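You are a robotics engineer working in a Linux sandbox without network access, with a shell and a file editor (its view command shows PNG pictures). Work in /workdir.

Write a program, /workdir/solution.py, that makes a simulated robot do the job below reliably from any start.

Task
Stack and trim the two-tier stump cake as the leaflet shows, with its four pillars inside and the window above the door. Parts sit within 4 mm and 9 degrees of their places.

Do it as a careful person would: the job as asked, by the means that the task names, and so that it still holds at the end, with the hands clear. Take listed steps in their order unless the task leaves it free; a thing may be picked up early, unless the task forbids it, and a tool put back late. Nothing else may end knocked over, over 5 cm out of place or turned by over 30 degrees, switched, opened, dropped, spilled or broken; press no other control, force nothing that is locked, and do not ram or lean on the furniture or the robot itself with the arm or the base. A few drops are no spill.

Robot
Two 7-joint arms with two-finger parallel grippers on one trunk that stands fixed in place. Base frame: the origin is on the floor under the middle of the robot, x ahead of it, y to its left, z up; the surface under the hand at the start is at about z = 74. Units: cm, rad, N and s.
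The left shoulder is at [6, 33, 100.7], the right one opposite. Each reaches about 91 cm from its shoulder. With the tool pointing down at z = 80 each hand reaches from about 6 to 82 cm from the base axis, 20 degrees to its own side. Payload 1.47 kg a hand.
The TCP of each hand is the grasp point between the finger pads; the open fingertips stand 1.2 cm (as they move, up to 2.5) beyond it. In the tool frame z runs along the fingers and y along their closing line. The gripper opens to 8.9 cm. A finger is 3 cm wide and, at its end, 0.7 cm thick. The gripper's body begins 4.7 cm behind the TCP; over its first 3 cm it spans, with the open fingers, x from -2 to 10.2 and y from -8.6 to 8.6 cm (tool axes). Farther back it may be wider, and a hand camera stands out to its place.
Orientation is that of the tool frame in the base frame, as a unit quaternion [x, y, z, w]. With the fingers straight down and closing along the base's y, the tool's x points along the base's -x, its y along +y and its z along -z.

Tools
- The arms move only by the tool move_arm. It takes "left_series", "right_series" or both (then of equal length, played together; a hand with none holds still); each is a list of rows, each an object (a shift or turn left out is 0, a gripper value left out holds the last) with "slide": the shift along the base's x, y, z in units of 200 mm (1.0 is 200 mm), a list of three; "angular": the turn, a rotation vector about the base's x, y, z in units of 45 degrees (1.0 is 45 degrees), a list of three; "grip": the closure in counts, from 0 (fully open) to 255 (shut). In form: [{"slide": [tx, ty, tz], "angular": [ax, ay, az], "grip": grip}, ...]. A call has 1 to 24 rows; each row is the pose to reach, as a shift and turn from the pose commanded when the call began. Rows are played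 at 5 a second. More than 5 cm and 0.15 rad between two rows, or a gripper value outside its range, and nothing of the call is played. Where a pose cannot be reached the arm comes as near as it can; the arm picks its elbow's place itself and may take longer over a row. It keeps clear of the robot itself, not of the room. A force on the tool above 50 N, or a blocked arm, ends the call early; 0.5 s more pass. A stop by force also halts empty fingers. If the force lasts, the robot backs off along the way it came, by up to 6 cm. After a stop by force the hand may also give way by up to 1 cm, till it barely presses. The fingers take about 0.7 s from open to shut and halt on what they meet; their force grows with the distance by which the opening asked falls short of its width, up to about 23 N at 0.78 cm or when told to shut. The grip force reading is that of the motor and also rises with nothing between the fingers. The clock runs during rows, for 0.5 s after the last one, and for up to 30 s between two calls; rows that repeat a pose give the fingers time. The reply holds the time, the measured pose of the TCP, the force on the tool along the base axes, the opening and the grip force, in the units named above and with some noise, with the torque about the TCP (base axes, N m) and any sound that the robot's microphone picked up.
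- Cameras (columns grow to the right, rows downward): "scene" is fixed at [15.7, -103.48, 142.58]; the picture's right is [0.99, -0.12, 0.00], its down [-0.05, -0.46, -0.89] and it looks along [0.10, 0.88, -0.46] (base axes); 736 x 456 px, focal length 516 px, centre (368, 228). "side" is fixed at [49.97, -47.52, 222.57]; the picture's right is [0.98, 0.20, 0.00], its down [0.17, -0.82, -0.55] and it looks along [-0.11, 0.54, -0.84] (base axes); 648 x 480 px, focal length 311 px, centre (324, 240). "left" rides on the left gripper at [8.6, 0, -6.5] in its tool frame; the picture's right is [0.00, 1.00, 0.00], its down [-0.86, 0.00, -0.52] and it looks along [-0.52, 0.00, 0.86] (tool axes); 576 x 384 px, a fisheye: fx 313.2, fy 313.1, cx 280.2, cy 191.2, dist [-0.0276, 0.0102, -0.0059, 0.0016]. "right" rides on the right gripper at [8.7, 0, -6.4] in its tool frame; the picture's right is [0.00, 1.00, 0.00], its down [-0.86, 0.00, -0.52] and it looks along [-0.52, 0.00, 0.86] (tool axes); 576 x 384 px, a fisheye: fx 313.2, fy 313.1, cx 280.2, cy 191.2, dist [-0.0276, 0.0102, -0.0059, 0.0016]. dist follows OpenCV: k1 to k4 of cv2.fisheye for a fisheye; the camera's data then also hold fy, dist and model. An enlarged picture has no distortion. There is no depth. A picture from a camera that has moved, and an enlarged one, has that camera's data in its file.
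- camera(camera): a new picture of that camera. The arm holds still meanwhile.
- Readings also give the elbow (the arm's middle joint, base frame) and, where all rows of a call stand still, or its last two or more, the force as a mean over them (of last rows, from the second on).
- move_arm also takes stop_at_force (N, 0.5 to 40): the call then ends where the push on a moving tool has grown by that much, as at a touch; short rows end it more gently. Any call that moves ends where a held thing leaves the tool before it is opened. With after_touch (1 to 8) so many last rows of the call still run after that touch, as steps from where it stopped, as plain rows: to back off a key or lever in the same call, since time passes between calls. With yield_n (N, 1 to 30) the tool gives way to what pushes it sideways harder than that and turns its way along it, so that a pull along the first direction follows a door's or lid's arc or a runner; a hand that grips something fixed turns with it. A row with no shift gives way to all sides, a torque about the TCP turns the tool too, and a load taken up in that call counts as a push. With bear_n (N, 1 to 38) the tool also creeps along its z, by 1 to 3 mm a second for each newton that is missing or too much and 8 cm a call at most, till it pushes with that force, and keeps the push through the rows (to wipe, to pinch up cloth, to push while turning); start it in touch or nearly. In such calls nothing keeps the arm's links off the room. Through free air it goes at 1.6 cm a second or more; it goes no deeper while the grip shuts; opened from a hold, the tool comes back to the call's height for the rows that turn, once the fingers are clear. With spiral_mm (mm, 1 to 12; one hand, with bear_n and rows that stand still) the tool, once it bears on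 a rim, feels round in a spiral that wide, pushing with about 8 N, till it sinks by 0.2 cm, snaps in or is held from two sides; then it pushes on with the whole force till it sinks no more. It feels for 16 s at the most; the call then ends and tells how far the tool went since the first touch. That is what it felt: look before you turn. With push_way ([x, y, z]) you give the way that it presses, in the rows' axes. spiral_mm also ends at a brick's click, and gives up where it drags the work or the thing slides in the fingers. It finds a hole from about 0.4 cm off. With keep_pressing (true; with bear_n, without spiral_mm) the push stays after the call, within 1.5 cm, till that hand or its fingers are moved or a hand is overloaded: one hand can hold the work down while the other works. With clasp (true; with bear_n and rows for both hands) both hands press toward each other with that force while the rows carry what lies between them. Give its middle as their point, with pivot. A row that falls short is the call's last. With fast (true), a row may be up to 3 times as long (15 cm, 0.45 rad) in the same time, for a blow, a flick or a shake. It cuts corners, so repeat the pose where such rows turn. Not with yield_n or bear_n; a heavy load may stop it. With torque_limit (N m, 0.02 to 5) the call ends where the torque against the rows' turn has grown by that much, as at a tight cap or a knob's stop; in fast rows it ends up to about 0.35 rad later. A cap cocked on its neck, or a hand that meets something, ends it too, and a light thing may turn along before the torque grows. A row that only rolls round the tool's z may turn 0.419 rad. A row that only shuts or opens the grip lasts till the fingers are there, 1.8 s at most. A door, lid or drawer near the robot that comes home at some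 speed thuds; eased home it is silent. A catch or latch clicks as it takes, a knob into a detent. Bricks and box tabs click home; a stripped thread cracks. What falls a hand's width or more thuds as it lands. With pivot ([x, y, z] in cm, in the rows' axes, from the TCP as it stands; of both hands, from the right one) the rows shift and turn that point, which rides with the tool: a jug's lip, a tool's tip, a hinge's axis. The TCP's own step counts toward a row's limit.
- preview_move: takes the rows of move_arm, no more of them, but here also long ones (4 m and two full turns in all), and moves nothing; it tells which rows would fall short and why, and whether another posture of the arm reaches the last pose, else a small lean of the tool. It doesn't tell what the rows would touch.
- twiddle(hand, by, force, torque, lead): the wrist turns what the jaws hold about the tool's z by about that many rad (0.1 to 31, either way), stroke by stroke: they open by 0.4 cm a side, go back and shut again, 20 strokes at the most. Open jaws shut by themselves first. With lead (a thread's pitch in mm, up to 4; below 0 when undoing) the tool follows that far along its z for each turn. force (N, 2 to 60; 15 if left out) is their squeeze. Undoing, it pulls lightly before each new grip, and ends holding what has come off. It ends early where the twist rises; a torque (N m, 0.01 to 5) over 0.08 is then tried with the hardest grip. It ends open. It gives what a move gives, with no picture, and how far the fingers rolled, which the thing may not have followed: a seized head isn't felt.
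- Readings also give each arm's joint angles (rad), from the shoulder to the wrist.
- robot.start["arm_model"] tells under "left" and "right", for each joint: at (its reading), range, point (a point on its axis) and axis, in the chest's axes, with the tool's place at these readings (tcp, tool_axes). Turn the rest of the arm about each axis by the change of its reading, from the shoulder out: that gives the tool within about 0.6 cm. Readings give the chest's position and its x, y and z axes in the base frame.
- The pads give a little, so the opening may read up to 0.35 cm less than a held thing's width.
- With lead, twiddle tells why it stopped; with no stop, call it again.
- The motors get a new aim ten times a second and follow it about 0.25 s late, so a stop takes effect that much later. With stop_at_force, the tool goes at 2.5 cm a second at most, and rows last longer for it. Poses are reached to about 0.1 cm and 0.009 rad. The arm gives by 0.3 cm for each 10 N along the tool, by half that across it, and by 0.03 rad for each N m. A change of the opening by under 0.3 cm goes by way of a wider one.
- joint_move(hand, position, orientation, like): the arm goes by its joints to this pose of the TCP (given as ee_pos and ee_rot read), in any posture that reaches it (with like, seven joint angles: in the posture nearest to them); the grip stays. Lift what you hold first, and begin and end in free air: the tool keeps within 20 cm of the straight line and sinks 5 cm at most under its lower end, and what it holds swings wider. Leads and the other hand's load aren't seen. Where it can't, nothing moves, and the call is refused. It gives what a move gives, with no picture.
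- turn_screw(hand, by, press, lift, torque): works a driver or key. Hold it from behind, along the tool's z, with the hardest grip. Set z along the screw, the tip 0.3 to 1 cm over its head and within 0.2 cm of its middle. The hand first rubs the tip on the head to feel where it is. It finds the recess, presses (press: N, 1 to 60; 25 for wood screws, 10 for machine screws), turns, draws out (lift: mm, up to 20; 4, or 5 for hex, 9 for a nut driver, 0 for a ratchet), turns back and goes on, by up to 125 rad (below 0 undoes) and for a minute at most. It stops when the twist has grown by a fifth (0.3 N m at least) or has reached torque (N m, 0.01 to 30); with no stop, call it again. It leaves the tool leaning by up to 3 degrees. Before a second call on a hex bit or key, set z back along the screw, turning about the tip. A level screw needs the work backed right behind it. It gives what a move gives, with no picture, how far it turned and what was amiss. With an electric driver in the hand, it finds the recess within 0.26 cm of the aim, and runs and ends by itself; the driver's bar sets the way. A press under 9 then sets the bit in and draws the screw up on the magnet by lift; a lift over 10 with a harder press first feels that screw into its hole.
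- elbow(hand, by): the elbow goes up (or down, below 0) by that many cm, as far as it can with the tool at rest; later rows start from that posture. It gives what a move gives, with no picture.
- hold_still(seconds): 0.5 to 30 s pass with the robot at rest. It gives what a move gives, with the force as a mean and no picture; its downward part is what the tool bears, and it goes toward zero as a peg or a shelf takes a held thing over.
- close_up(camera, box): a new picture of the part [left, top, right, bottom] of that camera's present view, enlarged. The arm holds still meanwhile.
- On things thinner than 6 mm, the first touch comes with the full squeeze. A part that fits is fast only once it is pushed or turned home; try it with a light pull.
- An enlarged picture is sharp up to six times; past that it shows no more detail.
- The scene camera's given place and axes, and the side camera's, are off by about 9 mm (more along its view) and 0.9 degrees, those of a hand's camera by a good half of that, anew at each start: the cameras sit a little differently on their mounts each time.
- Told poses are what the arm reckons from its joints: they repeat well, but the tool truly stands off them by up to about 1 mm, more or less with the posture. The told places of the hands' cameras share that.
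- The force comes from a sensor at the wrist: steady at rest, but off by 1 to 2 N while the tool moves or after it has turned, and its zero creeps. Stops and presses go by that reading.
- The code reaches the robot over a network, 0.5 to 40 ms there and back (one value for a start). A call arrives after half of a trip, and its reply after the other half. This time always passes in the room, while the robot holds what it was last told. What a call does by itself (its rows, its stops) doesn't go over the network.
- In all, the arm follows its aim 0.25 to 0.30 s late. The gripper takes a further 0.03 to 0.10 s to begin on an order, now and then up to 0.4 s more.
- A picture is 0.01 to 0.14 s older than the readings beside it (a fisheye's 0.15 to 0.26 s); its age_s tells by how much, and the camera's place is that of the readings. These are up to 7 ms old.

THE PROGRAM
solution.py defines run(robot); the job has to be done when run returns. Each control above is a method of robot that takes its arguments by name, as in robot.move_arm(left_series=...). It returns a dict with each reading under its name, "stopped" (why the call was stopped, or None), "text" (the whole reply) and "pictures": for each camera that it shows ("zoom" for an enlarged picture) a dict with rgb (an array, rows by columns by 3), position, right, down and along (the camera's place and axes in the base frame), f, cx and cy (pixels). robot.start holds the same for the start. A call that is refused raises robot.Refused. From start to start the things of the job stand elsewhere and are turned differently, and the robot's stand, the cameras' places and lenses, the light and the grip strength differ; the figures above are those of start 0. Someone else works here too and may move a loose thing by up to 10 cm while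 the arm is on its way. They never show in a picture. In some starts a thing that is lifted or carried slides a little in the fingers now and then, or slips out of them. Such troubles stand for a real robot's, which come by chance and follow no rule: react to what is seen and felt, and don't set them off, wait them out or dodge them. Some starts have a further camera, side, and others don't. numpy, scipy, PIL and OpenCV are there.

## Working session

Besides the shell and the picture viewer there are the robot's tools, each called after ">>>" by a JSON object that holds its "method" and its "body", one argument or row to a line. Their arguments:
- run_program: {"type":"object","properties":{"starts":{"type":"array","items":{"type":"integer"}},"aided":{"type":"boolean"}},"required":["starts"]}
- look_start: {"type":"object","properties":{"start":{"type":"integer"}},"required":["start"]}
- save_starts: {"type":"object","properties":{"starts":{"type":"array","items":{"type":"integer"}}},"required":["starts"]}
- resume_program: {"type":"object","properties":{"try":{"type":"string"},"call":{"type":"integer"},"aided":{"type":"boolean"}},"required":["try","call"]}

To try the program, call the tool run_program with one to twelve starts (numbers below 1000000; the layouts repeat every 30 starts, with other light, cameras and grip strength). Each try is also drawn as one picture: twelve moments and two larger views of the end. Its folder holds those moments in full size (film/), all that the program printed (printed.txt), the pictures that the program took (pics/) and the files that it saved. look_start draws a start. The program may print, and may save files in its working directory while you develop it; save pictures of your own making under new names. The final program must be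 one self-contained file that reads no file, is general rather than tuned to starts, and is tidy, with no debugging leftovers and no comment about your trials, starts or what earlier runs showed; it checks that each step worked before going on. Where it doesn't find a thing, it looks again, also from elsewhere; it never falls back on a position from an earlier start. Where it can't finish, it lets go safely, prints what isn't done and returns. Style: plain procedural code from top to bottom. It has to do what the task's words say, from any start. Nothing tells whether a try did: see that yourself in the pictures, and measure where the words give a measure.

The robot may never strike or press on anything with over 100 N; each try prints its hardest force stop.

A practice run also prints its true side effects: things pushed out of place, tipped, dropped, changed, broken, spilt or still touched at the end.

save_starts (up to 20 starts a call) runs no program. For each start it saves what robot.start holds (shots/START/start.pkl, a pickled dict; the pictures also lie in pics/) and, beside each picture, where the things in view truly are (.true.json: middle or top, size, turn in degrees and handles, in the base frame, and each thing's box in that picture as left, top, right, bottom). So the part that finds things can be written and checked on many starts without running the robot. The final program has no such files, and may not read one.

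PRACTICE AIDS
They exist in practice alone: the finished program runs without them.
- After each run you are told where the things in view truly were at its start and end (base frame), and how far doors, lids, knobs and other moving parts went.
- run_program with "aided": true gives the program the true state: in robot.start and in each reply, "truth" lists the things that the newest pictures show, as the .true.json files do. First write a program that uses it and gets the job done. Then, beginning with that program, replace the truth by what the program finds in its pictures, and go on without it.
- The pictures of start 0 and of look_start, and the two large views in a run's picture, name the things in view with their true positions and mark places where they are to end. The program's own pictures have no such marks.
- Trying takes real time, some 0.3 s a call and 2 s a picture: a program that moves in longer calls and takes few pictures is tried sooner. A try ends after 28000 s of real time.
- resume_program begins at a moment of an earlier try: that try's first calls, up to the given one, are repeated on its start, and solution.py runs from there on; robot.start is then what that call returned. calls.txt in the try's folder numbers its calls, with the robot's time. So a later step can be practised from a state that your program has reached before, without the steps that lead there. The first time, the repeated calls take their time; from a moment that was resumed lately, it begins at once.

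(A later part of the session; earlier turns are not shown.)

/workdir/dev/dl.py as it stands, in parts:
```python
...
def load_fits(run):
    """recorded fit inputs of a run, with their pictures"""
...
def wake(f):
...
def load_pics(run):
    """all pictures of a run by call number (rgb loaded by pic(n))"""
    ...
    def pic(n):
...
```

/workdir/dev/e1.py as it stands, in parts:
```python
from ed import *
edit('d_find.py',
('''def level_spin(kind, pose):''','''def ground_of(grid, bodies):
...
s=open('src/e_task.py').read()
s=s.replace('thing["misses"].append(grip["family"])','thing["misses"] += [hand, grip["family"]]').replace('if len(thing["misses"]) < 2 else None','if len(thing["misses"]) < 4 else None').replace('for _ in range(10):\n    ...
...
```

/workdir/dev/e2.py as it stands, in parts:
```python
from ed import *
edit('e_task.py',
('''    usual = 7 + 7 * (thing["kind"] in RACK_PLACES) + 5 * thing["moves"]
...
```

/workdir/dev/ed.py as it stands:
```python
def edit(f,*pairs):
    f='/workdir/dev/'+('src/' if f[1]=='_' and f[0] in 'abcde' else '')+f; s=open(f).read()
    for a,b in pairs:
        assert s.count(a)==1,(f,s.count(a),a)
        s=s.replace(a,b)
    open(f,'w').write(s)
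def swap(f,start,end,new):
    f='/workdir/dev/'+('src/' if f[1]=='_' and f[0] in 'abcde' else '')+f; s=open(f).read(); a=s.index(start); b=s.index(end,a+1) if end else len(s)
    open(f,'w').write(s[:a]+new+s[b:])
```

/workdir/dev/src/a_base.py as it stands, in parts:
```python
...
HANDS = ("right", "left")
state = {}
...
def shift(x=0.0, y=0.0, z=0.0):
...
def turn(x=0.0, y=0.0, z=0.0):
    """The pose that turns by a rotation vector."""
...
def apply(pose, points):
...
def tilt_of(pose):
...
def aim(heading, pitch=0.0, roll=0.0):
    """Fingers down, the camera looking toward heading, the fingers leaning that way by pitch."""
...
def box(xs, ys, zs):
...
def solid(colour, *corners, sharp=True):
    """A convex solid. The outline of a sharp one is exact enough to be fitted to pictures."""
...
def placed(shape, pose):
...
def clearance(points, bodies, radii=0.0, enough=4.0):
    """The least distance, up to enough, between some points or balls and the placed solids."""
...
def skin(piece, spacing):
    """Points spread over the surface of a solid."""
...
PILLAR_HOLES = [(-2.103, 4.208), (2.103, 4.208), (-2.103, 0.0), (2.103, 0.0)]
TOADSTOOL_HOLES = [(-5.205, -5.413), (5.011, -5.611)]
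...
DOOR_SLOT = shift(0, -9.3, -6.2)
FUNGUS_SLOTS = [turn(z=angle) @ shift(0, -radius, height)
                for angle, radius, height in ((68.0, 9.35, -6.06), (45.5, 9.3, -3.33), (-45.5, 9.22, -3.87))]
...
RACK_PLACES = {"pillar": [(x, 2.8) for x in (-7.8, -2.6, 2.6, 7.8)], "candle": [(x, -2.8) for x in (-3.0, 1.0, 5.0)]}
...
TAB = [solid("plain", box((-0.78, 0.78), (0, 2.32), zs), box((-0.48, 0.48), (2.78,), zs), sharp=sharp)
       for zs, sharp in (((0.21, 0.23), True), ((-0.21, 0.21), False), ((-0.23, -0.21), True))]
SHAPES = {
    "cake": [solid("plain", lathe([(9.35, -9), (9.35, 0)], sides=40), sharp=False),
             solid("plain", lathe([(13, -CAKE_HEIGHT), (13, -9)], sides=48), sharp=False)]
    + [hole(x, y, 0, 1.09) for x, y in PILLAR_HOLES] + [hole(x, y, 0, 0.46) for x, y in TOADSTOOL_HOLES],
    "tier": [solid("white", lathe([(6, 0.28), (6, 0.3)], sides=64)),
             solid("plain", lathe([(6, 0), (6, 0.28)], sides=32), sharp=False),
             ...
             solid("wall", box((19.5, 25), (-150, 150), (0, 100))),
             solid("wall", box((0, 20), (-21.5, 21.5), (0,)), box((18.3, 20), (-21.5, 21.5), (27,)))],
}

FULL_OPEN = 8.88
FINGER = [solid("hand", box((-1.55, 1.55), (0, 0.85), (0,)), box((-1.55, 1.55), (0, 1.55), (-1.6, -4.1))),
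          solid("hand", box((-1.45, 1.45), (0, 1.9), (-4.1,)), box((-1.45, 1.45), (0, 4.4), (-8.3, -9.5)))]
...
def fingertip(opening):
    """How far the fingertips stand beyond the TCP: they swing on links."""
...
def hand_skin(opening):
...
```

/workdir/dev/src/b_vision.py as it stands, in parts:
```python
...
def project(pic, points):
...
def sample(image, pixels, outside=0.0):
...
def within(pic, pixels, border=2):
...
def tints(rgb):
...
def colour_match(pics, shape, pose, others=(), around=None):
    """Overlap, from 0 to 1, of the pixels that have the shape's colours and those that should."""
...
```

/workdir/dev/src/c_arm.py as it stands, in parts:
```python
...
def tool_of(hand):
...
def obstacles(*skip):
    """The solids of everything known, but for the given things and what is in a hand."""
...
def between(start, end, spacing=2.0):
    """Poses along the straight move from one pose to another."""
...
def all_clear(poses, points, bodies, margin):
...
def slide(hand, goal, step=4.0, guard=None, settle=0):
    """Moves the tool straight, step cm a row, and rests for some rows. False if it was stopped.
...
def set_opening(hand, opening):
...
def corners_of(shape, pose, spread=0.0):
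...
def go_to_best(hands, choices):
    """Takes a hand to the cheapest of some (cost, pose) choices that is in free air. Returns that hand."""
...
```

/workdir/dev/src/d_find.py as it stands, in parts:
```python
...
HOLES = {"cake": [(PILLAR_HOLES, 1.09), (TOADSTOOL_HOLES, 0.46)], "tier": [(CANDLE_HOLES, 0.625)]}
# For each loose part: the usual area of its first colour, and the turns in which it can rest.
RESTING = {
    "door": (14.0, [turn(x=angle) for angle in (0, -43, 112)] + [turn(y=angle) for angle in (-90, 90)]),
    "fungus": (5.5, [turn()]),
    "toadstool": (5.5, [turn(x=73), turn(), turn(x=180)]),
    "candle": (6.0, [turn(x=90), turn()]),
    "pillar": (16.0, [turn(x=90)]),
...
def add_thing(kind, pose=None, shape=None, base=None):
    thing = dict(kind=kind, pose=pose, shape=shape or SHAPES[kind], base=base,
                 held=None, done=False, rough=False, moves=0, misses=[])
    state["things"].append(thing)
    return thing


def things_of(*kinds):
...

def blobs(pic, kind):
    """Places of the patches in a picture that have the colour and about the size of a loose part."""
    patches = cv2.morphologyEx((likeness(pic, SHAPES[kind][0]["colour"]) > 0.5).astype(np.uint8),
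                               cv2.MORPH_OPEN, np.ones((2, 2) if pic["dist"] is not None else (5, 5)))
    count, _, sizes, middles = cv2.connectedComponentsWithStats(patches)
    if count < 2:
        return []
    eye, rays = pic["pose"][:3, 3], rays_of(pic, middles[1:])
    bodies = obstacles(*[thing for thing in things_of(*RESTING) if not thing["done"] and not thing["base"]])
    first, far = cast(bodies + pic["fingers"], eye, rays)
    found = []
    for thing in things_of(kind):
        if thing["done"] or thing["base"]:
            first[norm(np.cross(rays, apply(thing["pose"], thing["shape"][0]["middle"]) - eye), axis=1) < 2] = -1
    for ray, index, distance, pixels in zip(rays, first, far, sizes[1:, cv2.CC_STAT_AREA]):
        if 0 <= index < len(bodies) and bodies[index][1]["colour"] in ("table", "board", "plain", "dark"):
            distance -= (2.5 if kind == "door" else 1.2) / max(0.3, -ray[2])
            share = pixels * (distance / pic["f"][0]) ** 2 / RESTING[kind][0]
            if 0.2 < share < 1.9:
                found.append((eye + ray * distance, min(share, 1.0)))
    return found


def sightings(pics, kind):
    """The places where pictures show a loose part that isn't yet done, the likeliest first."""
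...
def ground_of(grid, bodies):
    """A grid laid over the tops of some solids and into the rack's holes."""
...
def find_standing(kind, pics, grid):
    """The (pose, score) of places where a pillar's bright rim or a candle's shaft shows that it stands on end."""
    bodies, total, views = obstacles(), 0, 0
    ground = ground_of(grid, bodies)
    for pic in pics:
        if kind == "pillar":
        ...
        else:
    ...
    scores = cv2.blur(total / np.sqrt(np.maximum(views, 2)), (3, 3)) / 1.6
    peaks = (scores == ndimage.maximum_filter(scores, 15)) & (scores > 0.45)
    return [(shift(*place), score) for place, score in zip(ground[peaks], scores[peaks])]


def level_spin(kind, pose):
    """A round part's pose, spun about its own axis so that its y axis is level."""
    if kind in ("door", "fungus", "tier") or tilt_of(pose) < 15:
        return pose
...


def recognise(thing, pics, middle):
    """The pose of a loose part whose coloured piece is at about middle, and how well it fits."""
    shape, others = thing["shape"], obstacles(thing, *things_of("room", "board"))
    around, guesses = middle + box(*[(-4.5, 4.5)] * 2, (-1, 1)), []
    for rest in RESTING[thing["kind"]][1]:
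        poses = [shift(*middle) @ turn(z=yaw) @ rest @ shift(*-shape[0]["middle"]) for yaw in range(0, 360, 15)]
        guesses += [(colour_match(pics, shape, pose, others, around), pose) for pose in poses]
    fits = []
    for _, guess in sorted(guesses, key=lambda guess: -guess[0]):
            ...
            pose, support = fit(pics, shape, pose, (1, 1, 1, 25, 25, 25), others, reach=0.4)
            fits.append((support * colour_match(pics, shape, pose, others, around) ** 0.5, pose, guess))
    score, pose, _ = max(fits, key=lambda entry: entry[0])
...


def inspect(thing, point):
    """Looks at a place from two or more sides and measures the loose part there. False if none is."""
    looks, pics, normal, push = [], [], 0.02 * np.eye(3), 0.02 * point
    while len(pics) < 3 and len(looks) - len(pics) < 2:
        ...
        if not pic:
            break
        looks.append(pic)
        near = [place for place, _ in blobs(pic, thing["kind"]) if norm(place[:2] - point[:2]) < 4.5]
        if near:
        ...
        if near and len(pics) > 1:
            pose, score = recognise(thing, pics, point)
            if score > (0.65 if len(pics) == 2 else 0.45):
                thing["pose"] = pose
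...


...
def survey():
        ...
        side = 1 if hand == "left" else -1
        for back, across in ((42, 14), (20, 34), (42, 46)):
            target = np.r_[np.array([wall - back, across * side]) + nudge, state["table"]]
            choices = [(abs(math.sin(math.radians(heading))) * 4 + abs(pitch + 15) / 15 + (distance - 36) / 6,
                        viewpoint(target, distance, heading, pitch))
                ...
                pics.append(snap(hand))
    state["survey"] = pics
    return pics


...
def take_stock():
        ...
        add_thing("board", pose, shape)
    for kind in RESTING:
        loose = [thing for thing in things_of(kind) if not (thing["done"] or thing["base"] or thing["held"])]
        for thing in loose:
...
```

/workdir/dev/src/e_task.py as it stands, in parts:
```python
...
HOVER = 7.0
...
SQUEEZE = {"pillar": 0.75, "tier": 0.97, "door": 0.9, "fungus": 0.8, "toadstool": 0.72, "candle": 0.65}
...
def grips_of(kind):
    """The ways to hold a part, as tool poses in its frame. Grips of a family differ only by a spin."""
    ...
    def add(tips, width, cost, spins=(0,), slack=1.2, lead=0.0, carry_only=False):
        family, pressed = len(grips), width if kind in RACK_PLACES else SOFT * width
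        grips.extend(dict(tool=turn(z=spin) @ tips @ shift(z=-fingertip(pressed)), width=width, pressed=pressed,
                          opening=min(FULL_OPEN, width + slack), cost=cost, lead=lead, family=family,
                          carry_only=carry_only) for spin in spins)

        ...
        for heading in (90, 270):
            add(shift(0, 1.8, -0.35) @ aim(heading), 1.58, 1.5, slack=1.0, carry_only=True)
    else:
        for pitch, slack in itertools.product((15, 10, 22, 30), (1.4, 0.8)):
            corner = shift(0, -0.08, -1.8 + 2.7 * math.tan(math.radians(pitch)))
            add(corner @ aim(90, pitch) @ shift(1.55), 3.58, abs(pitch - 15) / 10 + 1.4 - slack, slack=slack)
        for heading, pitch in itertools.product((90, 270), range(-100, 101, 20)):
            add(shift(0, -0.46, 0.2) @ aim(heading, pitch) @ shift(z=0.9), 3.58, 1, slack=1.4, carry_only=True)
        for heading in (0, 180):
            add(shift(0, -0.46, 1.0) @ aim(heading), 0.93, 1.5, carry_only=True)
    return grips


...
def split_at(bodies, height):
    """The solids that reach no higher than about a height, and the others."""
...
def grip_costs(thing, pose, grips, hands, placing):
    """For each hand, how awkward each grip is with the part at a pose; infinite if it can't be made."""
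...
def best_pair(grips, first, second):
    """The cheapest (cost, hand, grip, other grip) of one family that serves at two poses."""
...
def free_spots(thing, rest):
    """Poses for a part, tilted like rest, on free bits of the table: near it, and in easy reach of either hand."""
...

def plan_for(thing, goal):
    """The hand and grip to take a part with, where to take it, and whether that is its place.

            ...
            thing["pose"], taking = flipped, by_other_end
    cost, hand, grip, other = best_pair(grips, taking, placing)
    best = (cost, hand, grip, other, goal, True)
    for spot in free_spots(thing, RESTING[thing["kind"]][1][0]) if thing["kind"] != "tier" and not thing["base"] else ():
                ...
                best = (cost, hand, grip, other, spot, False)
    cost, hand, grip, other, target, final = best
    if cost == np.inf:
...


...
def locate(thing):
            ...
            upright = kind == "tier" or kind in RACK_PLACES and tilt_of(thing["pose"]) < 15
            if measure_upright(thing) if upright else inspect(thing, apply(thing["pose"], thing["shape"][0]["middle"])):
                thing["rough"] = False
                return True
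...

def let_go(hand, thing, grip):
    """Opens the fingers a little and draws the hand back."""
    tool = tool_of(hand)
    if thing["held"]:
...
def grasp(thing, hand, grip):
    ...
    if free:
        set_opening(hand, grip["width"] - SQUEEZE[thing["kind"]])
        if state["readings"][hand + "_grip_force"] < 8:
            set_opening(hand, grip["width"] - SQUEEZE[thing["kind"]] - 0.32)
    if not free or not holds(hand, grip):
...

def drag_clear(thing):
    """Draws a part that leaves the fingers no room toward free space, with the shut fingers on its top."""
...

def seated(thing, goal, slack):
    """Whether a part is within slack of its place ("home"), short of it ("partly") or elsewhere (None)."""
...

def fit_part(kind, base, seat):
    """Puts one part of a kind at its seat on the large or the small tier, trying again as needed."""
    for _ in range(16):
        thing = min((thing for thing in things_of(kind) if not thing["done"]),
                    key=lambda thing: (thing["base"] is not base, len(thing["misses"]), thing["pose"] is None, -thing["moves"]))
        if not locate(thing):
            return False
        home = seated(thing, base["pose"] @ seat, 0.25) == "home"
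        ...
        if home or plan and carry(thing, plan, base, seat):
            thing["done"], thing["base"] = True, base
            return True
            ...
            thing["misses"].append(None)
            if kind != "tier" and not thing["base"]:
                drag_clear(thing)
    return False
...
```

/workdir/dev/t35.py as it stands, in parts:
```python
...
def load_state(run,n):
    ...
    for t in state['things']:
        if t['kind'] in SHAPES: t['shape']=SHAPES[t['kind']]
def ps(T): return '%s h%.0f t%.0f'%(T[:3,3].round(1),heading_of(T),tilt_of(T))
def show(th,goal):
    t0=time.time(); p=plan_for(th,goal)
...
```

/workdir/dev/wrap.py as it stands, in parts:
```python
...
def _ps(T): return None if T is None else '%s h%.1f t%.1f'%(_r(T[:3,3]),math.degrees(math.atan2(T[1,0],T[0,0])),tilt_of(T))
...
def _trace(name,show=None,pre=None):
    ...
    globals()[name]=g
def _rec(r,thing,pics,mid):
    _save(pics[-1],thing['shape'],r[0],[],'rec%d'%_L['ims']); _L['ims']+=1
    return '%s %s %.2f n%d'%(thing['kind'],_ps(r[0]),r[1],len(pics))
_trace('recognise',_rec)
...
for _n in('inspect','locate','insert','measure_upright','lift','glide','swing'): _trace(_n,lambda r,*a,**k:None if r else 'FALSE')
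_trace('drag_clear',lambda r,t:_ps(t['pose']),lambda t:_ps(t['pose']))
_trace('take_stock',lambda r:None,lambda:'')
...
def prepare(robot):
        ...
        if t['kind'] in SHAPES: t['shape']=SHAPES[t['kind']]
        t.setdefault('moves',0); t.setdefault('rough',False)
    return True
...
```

View /workdir/pics/m1.png

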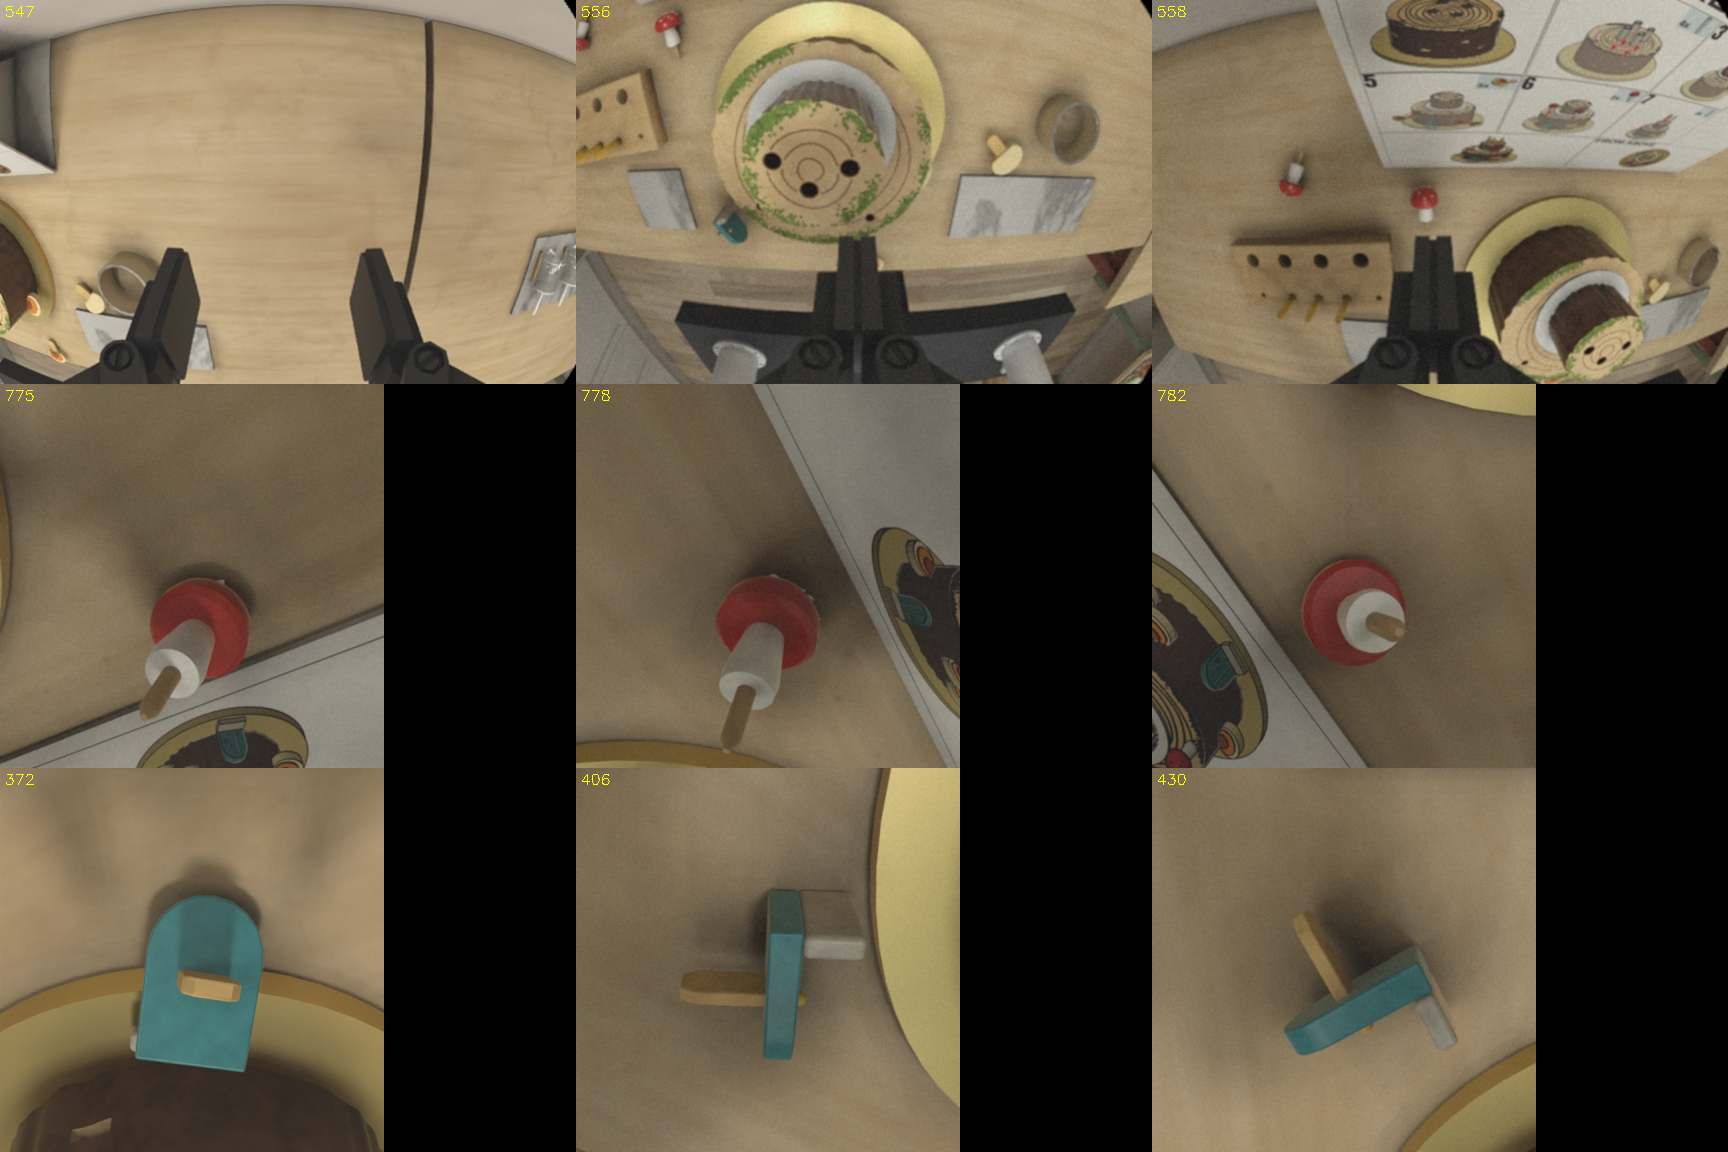

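```bash
cd /workdir/dev; cat > t38.py <<'EOF'
from t35 import *
run='017_start9'
load_state(run,604); pic,ns,calls=load_pics(run)
for n in ns:
    p=pic(n) if 540<n<700 else None
    if p is None: continue
    u=project(p,[[55.7+0.75,-11.3+0.85,75.45],[55.7-0.75,-11.3-0.85,75.45],[52,-6,74],[60,-13,74]])
    if not within(p,u).all(): continue
    T=tints(p['rgb'])-state['table tint'][p['hand']]
    print(n,p['hand'],p['dist'] is None,[sample(T,u[None])[0,k].round(2).tolist() for k in range(4)])
# cream rim of upright fungi in zoomed pictures of several runs
for run in sorted(glob.glob('/workdir/runs/015_start*')):
    out=[]
    for f in load_fits(os.path.basename(run)+'/../'+os.path.basename(run)):
        if f['kind']=='fungus' and f['who']=='grasp+':
            wake(f); p=f['pics'][0]; u=project(p,apply(f['out'],[(2.1,-1.27,0.61),(-2.1,-1.27,0.61),(0,-2.75,0.61),(0,1.5,0.23),(0,-5,-0.55)]))
            T=tints(p['rgb'])-state['table tint'][p['hand']]; s=sample(T,u[None])[0]
            out.append((s[2].round(2).tolist(),s[3].round(2).tolist()))
    print(run[-8:],[[round(x,2) for x in a+b] for a,b in out[:2]])
EOF
OMP_NUM_THREADS=1 python3 t38.py 2>&1 | sed 's/\([0-9]\.[0-9][0-9]\)[0-9]*/\1/g'
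```

```text
544 right False [[0.05, 0.18, 0.05], [-0.03, -0.00, 0.25], [-0.02, -0.07, 0.03], [-0.00, -0.00, 0.01]]
547 right False [[0.05, 0.17, 0.07], [-0.03, 0.00, 0.27], [-0.01, -0.02, 0.05], [0.00, 0.00, 0.02]]
556 left False [[0.05, 0.17, 0.02], [-0.05, 0.01, 0.25], [-0.02, -0.02, 0.01], [-0.0, 0.00, 0.00]]
558 left False [[0.01, 0.15, 0.03], [-0.05, 0.00, 0.27], [0.09, -0.05, -0.64], [0.00, 0.01, 0.01]]
606 left False [[0.03, 0.17, 0.10], [-0.03, 0.01, 0.28], [-0.01, -0.0, 0.01], [0.00, 0.00, 0.03]]
618 right False [[0.07, 0.18, -0.18], [-0.02, 0.03, 0.00], [-0.0, -0.03, -0.15], [0.01, 0.00, -0.17]]
622 right False [[0.05, 0.18, 0.02], [-0.05, -0.03, -0.66], [-0.00, -0.02, 0.02], [0.0, 0.00, 0.0]]
625 right False [[0.03, 0.18, 0.05], [-0.03, 0.00, 0.23], [-0.07, -0.11, 0.07], [-0.01, -0.02, -0.00]]
629 right True [[0.07, 0.20, -0.01], [-0.02, 0.02, 0.17], [0.0, -0.00, -0.25], [0.00, 0.00, -0.07]]
639 left False [[0.05, 0.18, 0.05], [-0.05, 0.00, 0.25], [-0.00, -0.02, 0.0], [0.00, 0.01, -0.01]]
642 left False [[-0.0, 0.07, -0.15], [-0.00, 0.02, 0.21], [-0.21, 0.25, -0.34], [0.00, 0.00, 0.07]]
651 right False [[0.05, 0.18, 0.05], [-0.05, -0.03, 0.28], [-0.01, -0.05, 0.05], [-0.0, -0.00, 0.02]]
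654 right False [[0.05, 0.18, 0.05], [-0.03, 0.00, 0.25], [-0.00, -0.02, 0.02], [0.00, 0.00, 0.00]]
657 right False [[0.05, 0.18, 0.05], [-0.03, 0.01, 0.23], [-0.07, -0.12, 0.05], [0.00, 0.00, -0.36]]
671 left False [[0.03, 0.15, 0.03], [-0.05, 0.00, 0.23], [-0.00, -0.03, -0.0], [0.0, -0.0, 0.0]]
674 left False [[0.02, 0.15, 0.05], [-0.05, 0.00, 0.27], [0.07, -0.03, -0.64], [0.0, 0.0, 0.03]]
683 right False [[0.05, 0.18, 0.05], [-0.03, -0.00, 0.25], [-0.02, -0.05, 0.03], [0.0, -0.0, 0.00]]
686 right False [[0.03, 0.18, 0.07], [-0.03, 0.00, 0.27], [-0.00, -0.02, -0.01], [0.0, 0.01, 0.01]]
5_start0 [[-0.04, 0.02, 0.25, 0.06, 0.18, -0.04], [-0.04, 0.0, 0.17, 0.06, 0.16, -0.03]]
5_start1 [[-0.04, 0.0, 0.22, 0.06, 0.16, -0.2], [-0.02, 0.02, -0.03, 0.05, 0.14, 0.02]]
_start11 [[-0.02, 0.01, 0.01, 0.06, 0.16, -0.0], [-0.04, -0.01, 0.13, 0.05, 0.16, 0.02]]
_start14 [[-0.05, 0.0, 0.21, 0.05, 0.18, -0.03], [-0.03, 0.04, 0.08, 0.06, 0.18, 0.02]]
_start17 [[-0.04, 0.0, 0.31, 0.05, 0.15, -0.07], [-0.03, 0.01, 0.06, 0.06, 0.17, 0.0]]
_start19 [[-0.02, 0.04, 0.17, 0.06, 0.18, -0.05], [-0.03, 0.04, 0.07, 0.05, 0.18, 0.06]]
5_start2 [[-0.03, 0.0, 0.22, 0.06, 0.17, 0.03], [-0.03, 0.03, 0.24, 0.06, 0.19, -0.05]]
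5_start3 [[-0.05, -0.01, 0.27, 0.06, 0.15, -0.06], [-0.05, 0.01, 0.34, 0.07, 0.15, -0.12]]
5_start4 [[-0.04, 0.02, 0.23, 0.06, 0.18, -0.02], [-0.02, 0.03, 0.11, 0.06, 0.17, 0.04]]
5_start7 [[-0.03, 0.02, 0.14, 0.06, 0.17, -0.03], [-0.03, 0.02, 0.14, 0.06, 0.17, -0.0]]
```

```bash
cd /workdir/dev; cat > e3.py <<'EOF'
from ed import *
edit('a_base.py',
('''FULL_OPEN = 8.88
''','''SHAPES["upturned"] = [solid("wafer", TAB[2]["corners"] - (0, 0, 0.01))] + SHAPES["fungus"][:-1]

FULL_OPEN = 8.88
'''),
('''box((18.3, 20), (-21.5, 21.5), (27,)))],
}

''','''box((18.3, 20), (-21.5, 21.5), (27,)))],
}
'''))
edit('b_vision.py',
('''    "moss":''','''    "wafer": ((0.0, 0.13), (0.09, 0.28), (-0.7, 0.5)),
    "moss":'''))
edit('d_find.py',
('''# For each loose part: the usual area of its first colour, and the turns in which it can rest.''',
 '''# For each look of a loose part: the usual area of its first colour, and the turns in which it can rest.'''),
('''    "toadstool": (5.5, [turn(x=73), turn(), turn(x=180)]),''','''    "upturned": (4.0, [turn(y=180)]),
    "toadstool": (5.5, [turn(x=73), turn(), turn(x=160)]),'''),
('''held=None, done=False, rough=False, moves=0, misses=[])''','''held=None, done=False, rough=False, lost=None, moves=0, misses=[])'''),
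('''def blobs(pic, kind):''','''def on_table(point, margin=0.0):
    """Whether a point is over the part of the table that the arms can serve."""
    return margin - 44 < point[0] - things_of("room")[0]["pose"][0, 3] < 19.5 - margin and abs(point[1]) < 72 - margin


def blobs(pic, kind):'''),
('''            if 0.2 < share < 1.9:''','''            if 0.2 < share < 1.9 and on_table(eye + ray * distance):'''),
('''    peaks = (scores == ndimage.maximum_filter(scores, 15)) & (scores > 0.45)
    return [(shift(*place), score) for place, score in zip(ground[peaks], scores[peaks])]''',
'''    peaks = (scores == ndimage.maximum_filter(scores, 15)) & (scores > 0.33)
    return [(shift(*place), score) for place, score in zip(ground[peaks], scores[peaks])
            if clearance(place[None] + (0, 0, 4), bodies) > 0.2]'''),
('''    if kind in ("door", "fungus", "tier") or tilt_of(pose) < 15:''','''    if kind in ("door", "fungus") or not 15 < tilt_of(pose) < 172:'''),
('''def recognise(thing, pics, middle):
    """The pose of a loose part whose coloured piece is at about middle, and how well it fits."""
    shape, others = thing["shape"], obstacles(thing, *things_of("room", "board"))''',
'''def recognise(thing, look, pics, middle):
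    """The pose of a loose part whose coloured piece is at about middle, and how well it fits."""
    shape, others = SHAPES[look], obstacles(thing, *things_of("room", "board"))'''),
('''    for rest in RESTING[thing["kind"]][1]:
        poses''','''    for rest in RESTING[look][1]:
        poses'''),
('''        guesses += [(colour_match(pics, shape, pose, others, around), pose) for pose in poses]
''','''        guesses += [(colour_match(pics, shape, pose, others, around) * afloat(shape, pose, 1.5), pose) for pose in poses]
'''),
('''            fits.append((support * colour_match(pics, shape, pose, others, around) ** 0.5, pose, guess))''',
'''            fits.append((support * colour_match(pics, shape, pose, others, around) ** 0.5 * afloat(shape, pose, 0.8), pose, guess))'''),
('''def level_spin(kind''','''def afloat(shape, pose, slack):
    """1 for a pose that keeps a shape above the table, within slack, and less for one that sinks it."""
    return math.exp(min(0, corners_of(shape, pose)[:, 2].min() + slack - state["table"]) / 2)


def level_spin(kind'''),
('''def inspect(thing, point):
    """Looks at a place from two or more sides and measures the loose part there. False if none is."""
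''','''def inspect(thing):
    """Looks from two or more sides at a loose part and measures it. False if it isn't there."""
    look = "upturned" if thing["kind"] == "fungus" and tilt_of(thing["pose"]) > 100 else thing["kind"]
    point = apply(thing["pose"], SHAPES[look][0]["middle"])
'''),
('blobs(pic, thing["kind"]) if norm','blobs(pic, look) if norm'),
('recognise(thing, pics, point)\n            if','recognise(thing, look, pics, point)\n            if'),
('''        for back, across in ((42, 14), (20, 34), (42, 46)):
            target = np.r_[np.array([wall - back, across * side]) + nudge, state["table"]]
''','''        places = [(wall - back, across * side) for back, across in ((42, 14), (20, 34), (42, 46))]
        for place in [thing["lost"] + (4, 8 * side) for thing in state["things"] if thing["lost"] is not None] + places:
            target = np.r_[place + nudge, state["table"]]
'''),
('''    state["survey"] = pics
''',''),
)
swap('d_find.py','''    for kind in RESTING:
        loose =''',None,'''    for kind in ("door", "fungus", "toadstool", "pillar", "candle"):
        loose = [thing for thing in things_of(kind) if not (thing["done"] or thing["base"] or thing["held"])]
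        for thing in loose:
            thing["pose"], thing["rough"] = None, True
        found = find_standing(kind, pics, grid) if loose and kind in RACK_PLACES else []
        for look in [kind] + ["upturned"] * (kind == "fungus" and state["surveys"] > 1) if loose else ():
            for point in sightings(pics, look)[:len(loose) + 2]:
                showing = [pic for pic in pics if any(norm(point - place) < 3.5 for place, _ in blobs(pic, look))]
                found += [recognise(loose[0], look, showing, point)] if showing else []
        places = state["places"][kind] = []
        for pose, _ in sorted(found, key=lambda entry: -entry[1]):
            if all(norm((pose - other)[:3, 3]) > 1.5 for other in places):
                places.append(pose)
        for thing in loose:
            thing["pose"] = places.pop(0) if places else None
''')
edit('e_task.py',
('''inspect(thing, apply(thing["pose"], thing["shape"][0]["middle"])):
                thing["rough"] = False''','''inspect(thing):
                thing["rough"], thing["lost"] = False, None'''),
('''        grips.extend(dict(tool=turn(z=spin) @ tips @ shift(z=-fingertip(pressed)), width=width, pressed=pressed,
                          opening=min(FULL_OPEN, width + slack), cost=cost, lead=lead, family=family,
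                          carry_only=carry_only) for spin in spins)''',
'''        grips.extend(dict(tool=turn(z=spin) @ tips @ shift(z=-fingertip(pressed)), width=width, pressed=pressed,
                          opening=min(FULL_OPEN, width + slack), shut=width - min(SQUEEZE[kind], 0.55 + 0.11 * width),
                          cost=cost, lead=lead, family=family, carry_only=carry_only) for spin in spins)'''),
('''        set_opening(hand, grip["width"] - SQUEEZE[thing["kind"]])
''','''        set_opening(hand, grip["shut"])
'''),
('grip["width"] - SQUEEZE[thing["kind"]] - 0.32','grip["shut"] - 0.32'),
('''            add(shift(0, 1.8, -0.35) @ aim(heading), 1.58, 1.5, slack=1.0, carry_only=True)
''','''            add(shift(0, 1.8, -0.35) @ aim(heading), 1.58, 1.5, slack=1.0, carry_only=True)
            add(shift(0, -1.27, 0.7) @ turn(y=180) @ aim(heading), 4.76, 0.5, carry_only=True)
        for pitch in (55, 62):
            add(shift(0, -0.9, 0.72) @ turn(y=180) @ aim(90, pitch) @ shift(1.55), 4.76, 1, carry_only=True)
'''),
('''        for heading in (0, 180):
            add(shift(0, -0.46, 1.0) @ aim(heading), 0.93, 1.5, carry_only=True)
''','''        for heading, pitch in itertools.product((0, 180), (0, 45, -45, 60, -60, 90, -90)):
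            add(shift(0, -0.46, 0.69) @ aim(heading, pitch) @ shift(z=-0.3 - abs(pitch) / 150), 1.0, 1.5, carry_only=True)
'''),
)
swap('e_task.py','''    cost, hand, grip, other = best_pair(grips, taking, placing)
    best =''','''    cost, hand, grip, other, target, final = best''','''    stops = [(goal, placing, 0)]
    best = best_pair(grips, taking, placing) + (goal, True)
    for rest, tipping in rests_of(thing):
        for spot in free_spots(thing, rest) if best[0] > 12 + 5 * thing["moves"] or not stops[1:] else ():
            if best[0] > 7 + 5 * thing["moves"]:
                resting = grip_costs(thing, spot, grips, HANDS, False)
                onward = 5 if tipping else min(best_pair(grips, resting, costs)[0] + more for _, costs, more in stops)
                stops.append((spot, resting, onward + 3))
                cost, hand, grip, other = best_pair(grips, taking, resting)
                cost += onward - 2 + 5 * thing["moves"]
                if cost < best[0]:
                    best = (cost, hand, grip, other, spot, False)
''')
edit('e_task.py',
('''def plan_for(thing, goal):''','''def rests_of(thing):
    """The tilts in which a loose part may be set down on its way, and whether it then tips over by itself."""
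    if thing["kind"] == "tier" or thing["base"]:
        return []
    if thing["kind"] == "fungus" and tilt_of(thing["pose"]) > 100:
        return [(turn(x=-74), True), (turn(y=180), False)]
    return [(RESTING[thing["kind"]][1][0], False), (thing["pose"], False)]


def plan_for(thing, goal):'''),
('''            if kind != "tier" and not thing["base"]:
                drag_clear(thing)''','''            if kind != "tier" and not thing["base"]:
                push_clear(thing)'''),
('''        thing = min((thing for thing in things_of(kind) if not thing["done"]),
                    key=lambda thing: (thing["base"] is not base, len(thing["misses"]), thing["pose"] is None, -thing["moves"]))
''','''        thing = min((thing for thing in things_of(kind) if not thing["done"]),
                    key=lambda thing: (thing["base"] is not base, len(thing["misses"]) - 8 * in_the_way(thing),
                                       thing["pose"] is None, -thing["moves"]))
'''),
('''def fit_part(''','''def in_the_way(thing):
    """Whether a part has been lost from the fingers, or lies on the cake or its board."""
    cake = things_of("cake")[0]["pose"]
    return thing["lost"] is not None or thing["pose"] is not None and norm((thing["pose"] - cake)[:2, 3]) < 13


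def fit_part('''),
('''        let_go(hand, thing, grip)
        goal = base["pose"] @ seat @ spin
''','''        thing["lost"], goal = tool_of(hand)[:2, 3], base["pose"] @ seat @ spin
        let_go(hand, thing, grip)
'''),
('''            thing["done"], thing["base"] = True, base''','''            thing["done"], thing["base"], thing["lost"] = True, base, None'''),
)
swap('e_task.py','def drag_clear(thing):','def seated(','''def best_push(thing, points, bodies, way):
    """The (cost, length) of the push one way after which a part is gripped best and still rests safely."""
    pushes, margin = [(np.inf, 0)], min(clearance(points, bodies), 0.3) - 0.25
    for length in (3, 6, 10, 15):
        move = shift(*way * length)
        end = apply(move, points.mean(0))
        if (all_clear(between(np.eye(4), move, 1.0), points, bodies, margin) and on_table(end, 7)
                and ground_of(end[None, None] * (1, 1, 0), obstacles(thing))[0, 0, 2] > points[:, 2].min() - 3.5):
            costs = grip_costs(thing, move @ thing["pose"], grips_of(thing["kind"]), HANDS, False)
            pushes.append((min(15, *(c.min() for c in costs.values())) + 0.2 * length - 2 * clearance(apply(move, points), bodies), length))
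    return min(pushes)


def push_clear(thing):
    """Pushes a part that leaves the fingers no room toward free space, with the shut fingertips."""
    points, fingers = apply(thing["pose"], np.vstack([skin(piece, 1.0) for piece in thing["shape"]])), hand_skin(0)
    bodies, choices, moves = split_at(obstacles(thing), points[:, 2].min())[1], [], []
    for heading in range(0, 360, 15):
        way = turn(z=heading)[:3, 0]
        cost, length = best_push(thing, points, bodies, way)
        for spin, pitch, aside in itertools.product(range(0, 360, 90), (0, 20, -20), (0, 1, -1)) if length else ():
            tool = shift(*points.mean(0)) @ turn(z=heading) @ shift(y=aside) @ aim(spin, pitch) @ shift(z=-fingertip(0))
            tool = shift(z=points[:, 2].min() + 0.3 - apply(tool, fingers)[:, 2].min()) @ tool
            while clearance(apply(tool, fingers), placed(thing["shape"], thing["pose"]), enough=0.4) < 0.4:
                tool = shift(*way * -0.4) @ tool
            move = way * (length + 0.5)
            if all_clear(between(tool, shift(*move) @ tool) + [shift(z=HOVER / 2) @ tool], fingers, bodies, 0.2):
                choices.append((cost + abs(pitch) / 20 + abs(aside) + spin % 180 / 180, shift(z=HOVER) @ tool))
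                moves.append(move)
    hand = go_to_best(HANDS, choices) if choices else None
    if hand:
        above = tool_of(hand)
        move = moves[np.argmin([cost / 100 + norm(pose - above) for cost, pose in choices])]
        set_opening(hand, 0.1)
        if slide(hand, shift(z=-HOVER) @ above, step=0.3, guard=3) or slide(hand, shift(z=0.2) @ tool_of(hand)):
            start = tool_of(hand)
            slide(hand, shift(*move) @ start, step=0.4, guard=4)
            thing["pose"] = shift(*(tool_of(hand) - start)[:3, 3]) @ thing["pose"]
            slide(hand, shift(*move * -0.4 / norm(move)) @ tool_of(hand))
        slide(hand, shift(z=HOVER) @ tool_of(hand), step=1.5)


''')
edit('wrap.py',("def _rec(r,thing,pics,mid):","def _rec(r,thing,look,pics,mid):"),("(thing['kind'],_ps(r[0]),r[1],len(pics))","(look,_ps(r[0]),r[1],len(pics))"),("_trace('drag_clear'","_trace('push_clear'"),("t.setdefault('rough',False)","t.setdefault('rough',False); t.setdefault('lost',None)"))
edit('t35.py',("t['shape']=SHAPES[t['kind']]\n","t['shape']=SHAPES[t['kind']]\n        t.setdefault('lost',None)\n"))
EOF
python3 e3.py; ./build.sh; cat > t39.py <<'EOF'
from t35 import *
import dl
def g(hands,choices):
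    c=sorted(choices,key=lambda c:c[0]); print(' push choices',len(c),[(round(a,1),ps(p)) for a,p in c[:3]])
dl.go_to_best=g
def rest(th,x,y,R,z=0):
    T=shift(x,y,0)@R; T[2,3]=state['table']+z-corners_of(th['shape'],T)[:,2].min(); th['pose']=T; th['base']=None; th['rough']=False; th['misses']=[]; th['moves']=0
def go(th,goal):
    for k in range(3):
        p=show(th,goal)
        if p is None: t0=time.time(); push_clear(th); print('  %.0fs'%(time.time()-t0)); return
        if p['final']: return
        th['pose']=p['target']; th['moves']+=1; print('   ->',ps(th['pose']))
        if th['kind']=='fungus' and 30<tilt_of(th['pose'])<100: return
load_state('017_start9',310); cake=things_of('cake')[0]; th=things_of('door')[0]
for x,y,R in ((44.65,23.8,turn(z=35)@turn(y=90)),(44.65,23.8,turn(z=200)@turn(y=-90)),(46.95,17.47,turn(z=-130.6)@turn(x=126)),(40,30,turn(z=20)@turn(x=112))):
    rest(th,x,y,R); go(th,cake['pose']@DOOR_SLOT)
load_state('017_start9',604); cake=things_of('cake')[0]; th=[t for t in things_of('fungus') if not t['done']][0]
for yaw in (137,-43):
    rest(th,55.7,-11.3,turn(z=yaw)@turn(y=180)); go(th,cake['pose']@FUNGUS_SLOTS[2])
load_state('017_start9',775); cake=things_of('cake')[0]; th=[t for t in things_of('toadstool') if not t['done']][0]
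rest(th,72,22.9,turn(z=148)@turn(x=158)); go(th,cake['pose']@shift(*TOADSTOOL_HOLES[1]))
load_state('016_start7',110); cake=things_of('cake')[0]
P=[t for t in things_of('pillar') if not t['done']]; th=P[0]; rest(th,66.46,17.77,turn(z=9.9-180)@turn(y=90)); go(th,cake['pose']@shift(*PILLAR_HOLES[1],-9))
load_state('017_start5',710); cake=things_of('cake')[0]; th=[t for t in things_of('fungus') if not t['done']][0]
rest(th,47.36,8.18,turn(z=17),10.2); go(th,cake['pose']@FUNGUS_SLOTS[1])
EOF
OMP_NUM_THREADS=1 python3 t39.py 2>&1 | sed 's/np.float64//g'
```

```text
1873 ../solution.py
door [44.6 23.8 75.9] h35 t90 2s ('left', 31, (6.6), False, '[47.3 25.1 78.1] h-145 t135', '[41.  24.2 79.6] h90 t135')
   -> [41.4 22.  76.7] h-90 t0
door [41.4 22.  76.7] h-90 t0 1s ('right', 0, (2.7), True, '[39.2 22.  77.6] h180 t165', '[47.5 11.1 78.9] h174 t165')
door [44.6 23.8 75.9] h-160 t90 2s ('left', 34, (6.6), False, '[46.6 25.  78.7] h20 t150', '[41.  19.2 79. ] h90 t120')
   -> [41.4 22.  76.7] h-90 t0
door [41.4 22.  76.7] h-90 t0 1s ('right', 0, (2.7), True, '[39.2 22.  77.6] h180 t165', '[47.5 11.1 78.9] h174 t165')
door [47.  17.5 76.2] h-131 t126 7s None
 push choices 20 [((5.3), '[44.4 14.3 83.7] h-120 t180'), ((5.3), '[44.4 14.3 83.7] h60 t180'), ((5.8), '[44.4 14.3 83.7] h150 t180')]
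  5s
door [40.  30.  75.8] h20 t112 7s None
 push choices 274 [((-4.7), '[39.9 36.4 83.7] h90 t180'), ((-4.7), '[39.9 36.4 83.7] h-90 t180'), ((-4.7), '[38.5 35.4 83.7] h105 t180')]
  3s
fungus [ 55.7 -11.3  74.9] h-43 t180 11s None
 push choices 131 [((-2.8), '[ 53.8 -15.8  84.1] h-45 t160'), ((-2.8), '[ 53.8 -15.8  84.1] h135 t160'), ((-2.5), '[ 54.3 -16.1  83.7] h-120 t180')]
  4s
fungus [ 55.7 -11.3  74.9] h137 t180 11s None
 push choices 51 [((0.5), '[ 53.9 -15.7  84.1] h-30 t160'), ((0.5), '[ 53.9 -15.7  84.1] h150 t160'), ((1.0), '[ 54.1 -15.8  84.1] h-120 t160')]
  3s
toadstool [72.  22.9 77.8] h148 t158 12s ('left', 432, (8.4), False, '[72.1 25.1 78.2] h-122 t109', '[45.5 50.1 77. ] h90 t163')
   -> [45.5 49.9 74.8] h10 t73
toadstool [45.5 49.9 74.8] h10 t73 3s ('left', 0, (2.6), True, '[45.5 46.7 77.2] h90 t145', '[51.5  5.4 88. ] h-171 t142')
pillar [66.5 17.8 74.9] h-170 t90 5s ('left', 126, (12.5), False, '[65.1 17.5 76.6] h-170 t180', '[46.4 42.2 76.6] h145 t180')
   -> [47.5 41.4 74.9] h145 t90
pillar [47.5 41.4 74.9] h145 t90 2s ('left', 72, (9.5), True, '[40.5 46.3 76.9] h-35 t135', '[53.9  1.7 83.8] h180 t135')
fungus [47.4  8.2 84.7] h17 t0 37s None
 push choices 86 [((-2.5), '[50.   3.7 93.9] h-45 t180'), ((-2.5), '[50.   3.7 93.9] h135 t180'), ((-2.0), '[49.7  4.  93.9] h45 t180')]
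  12s
```

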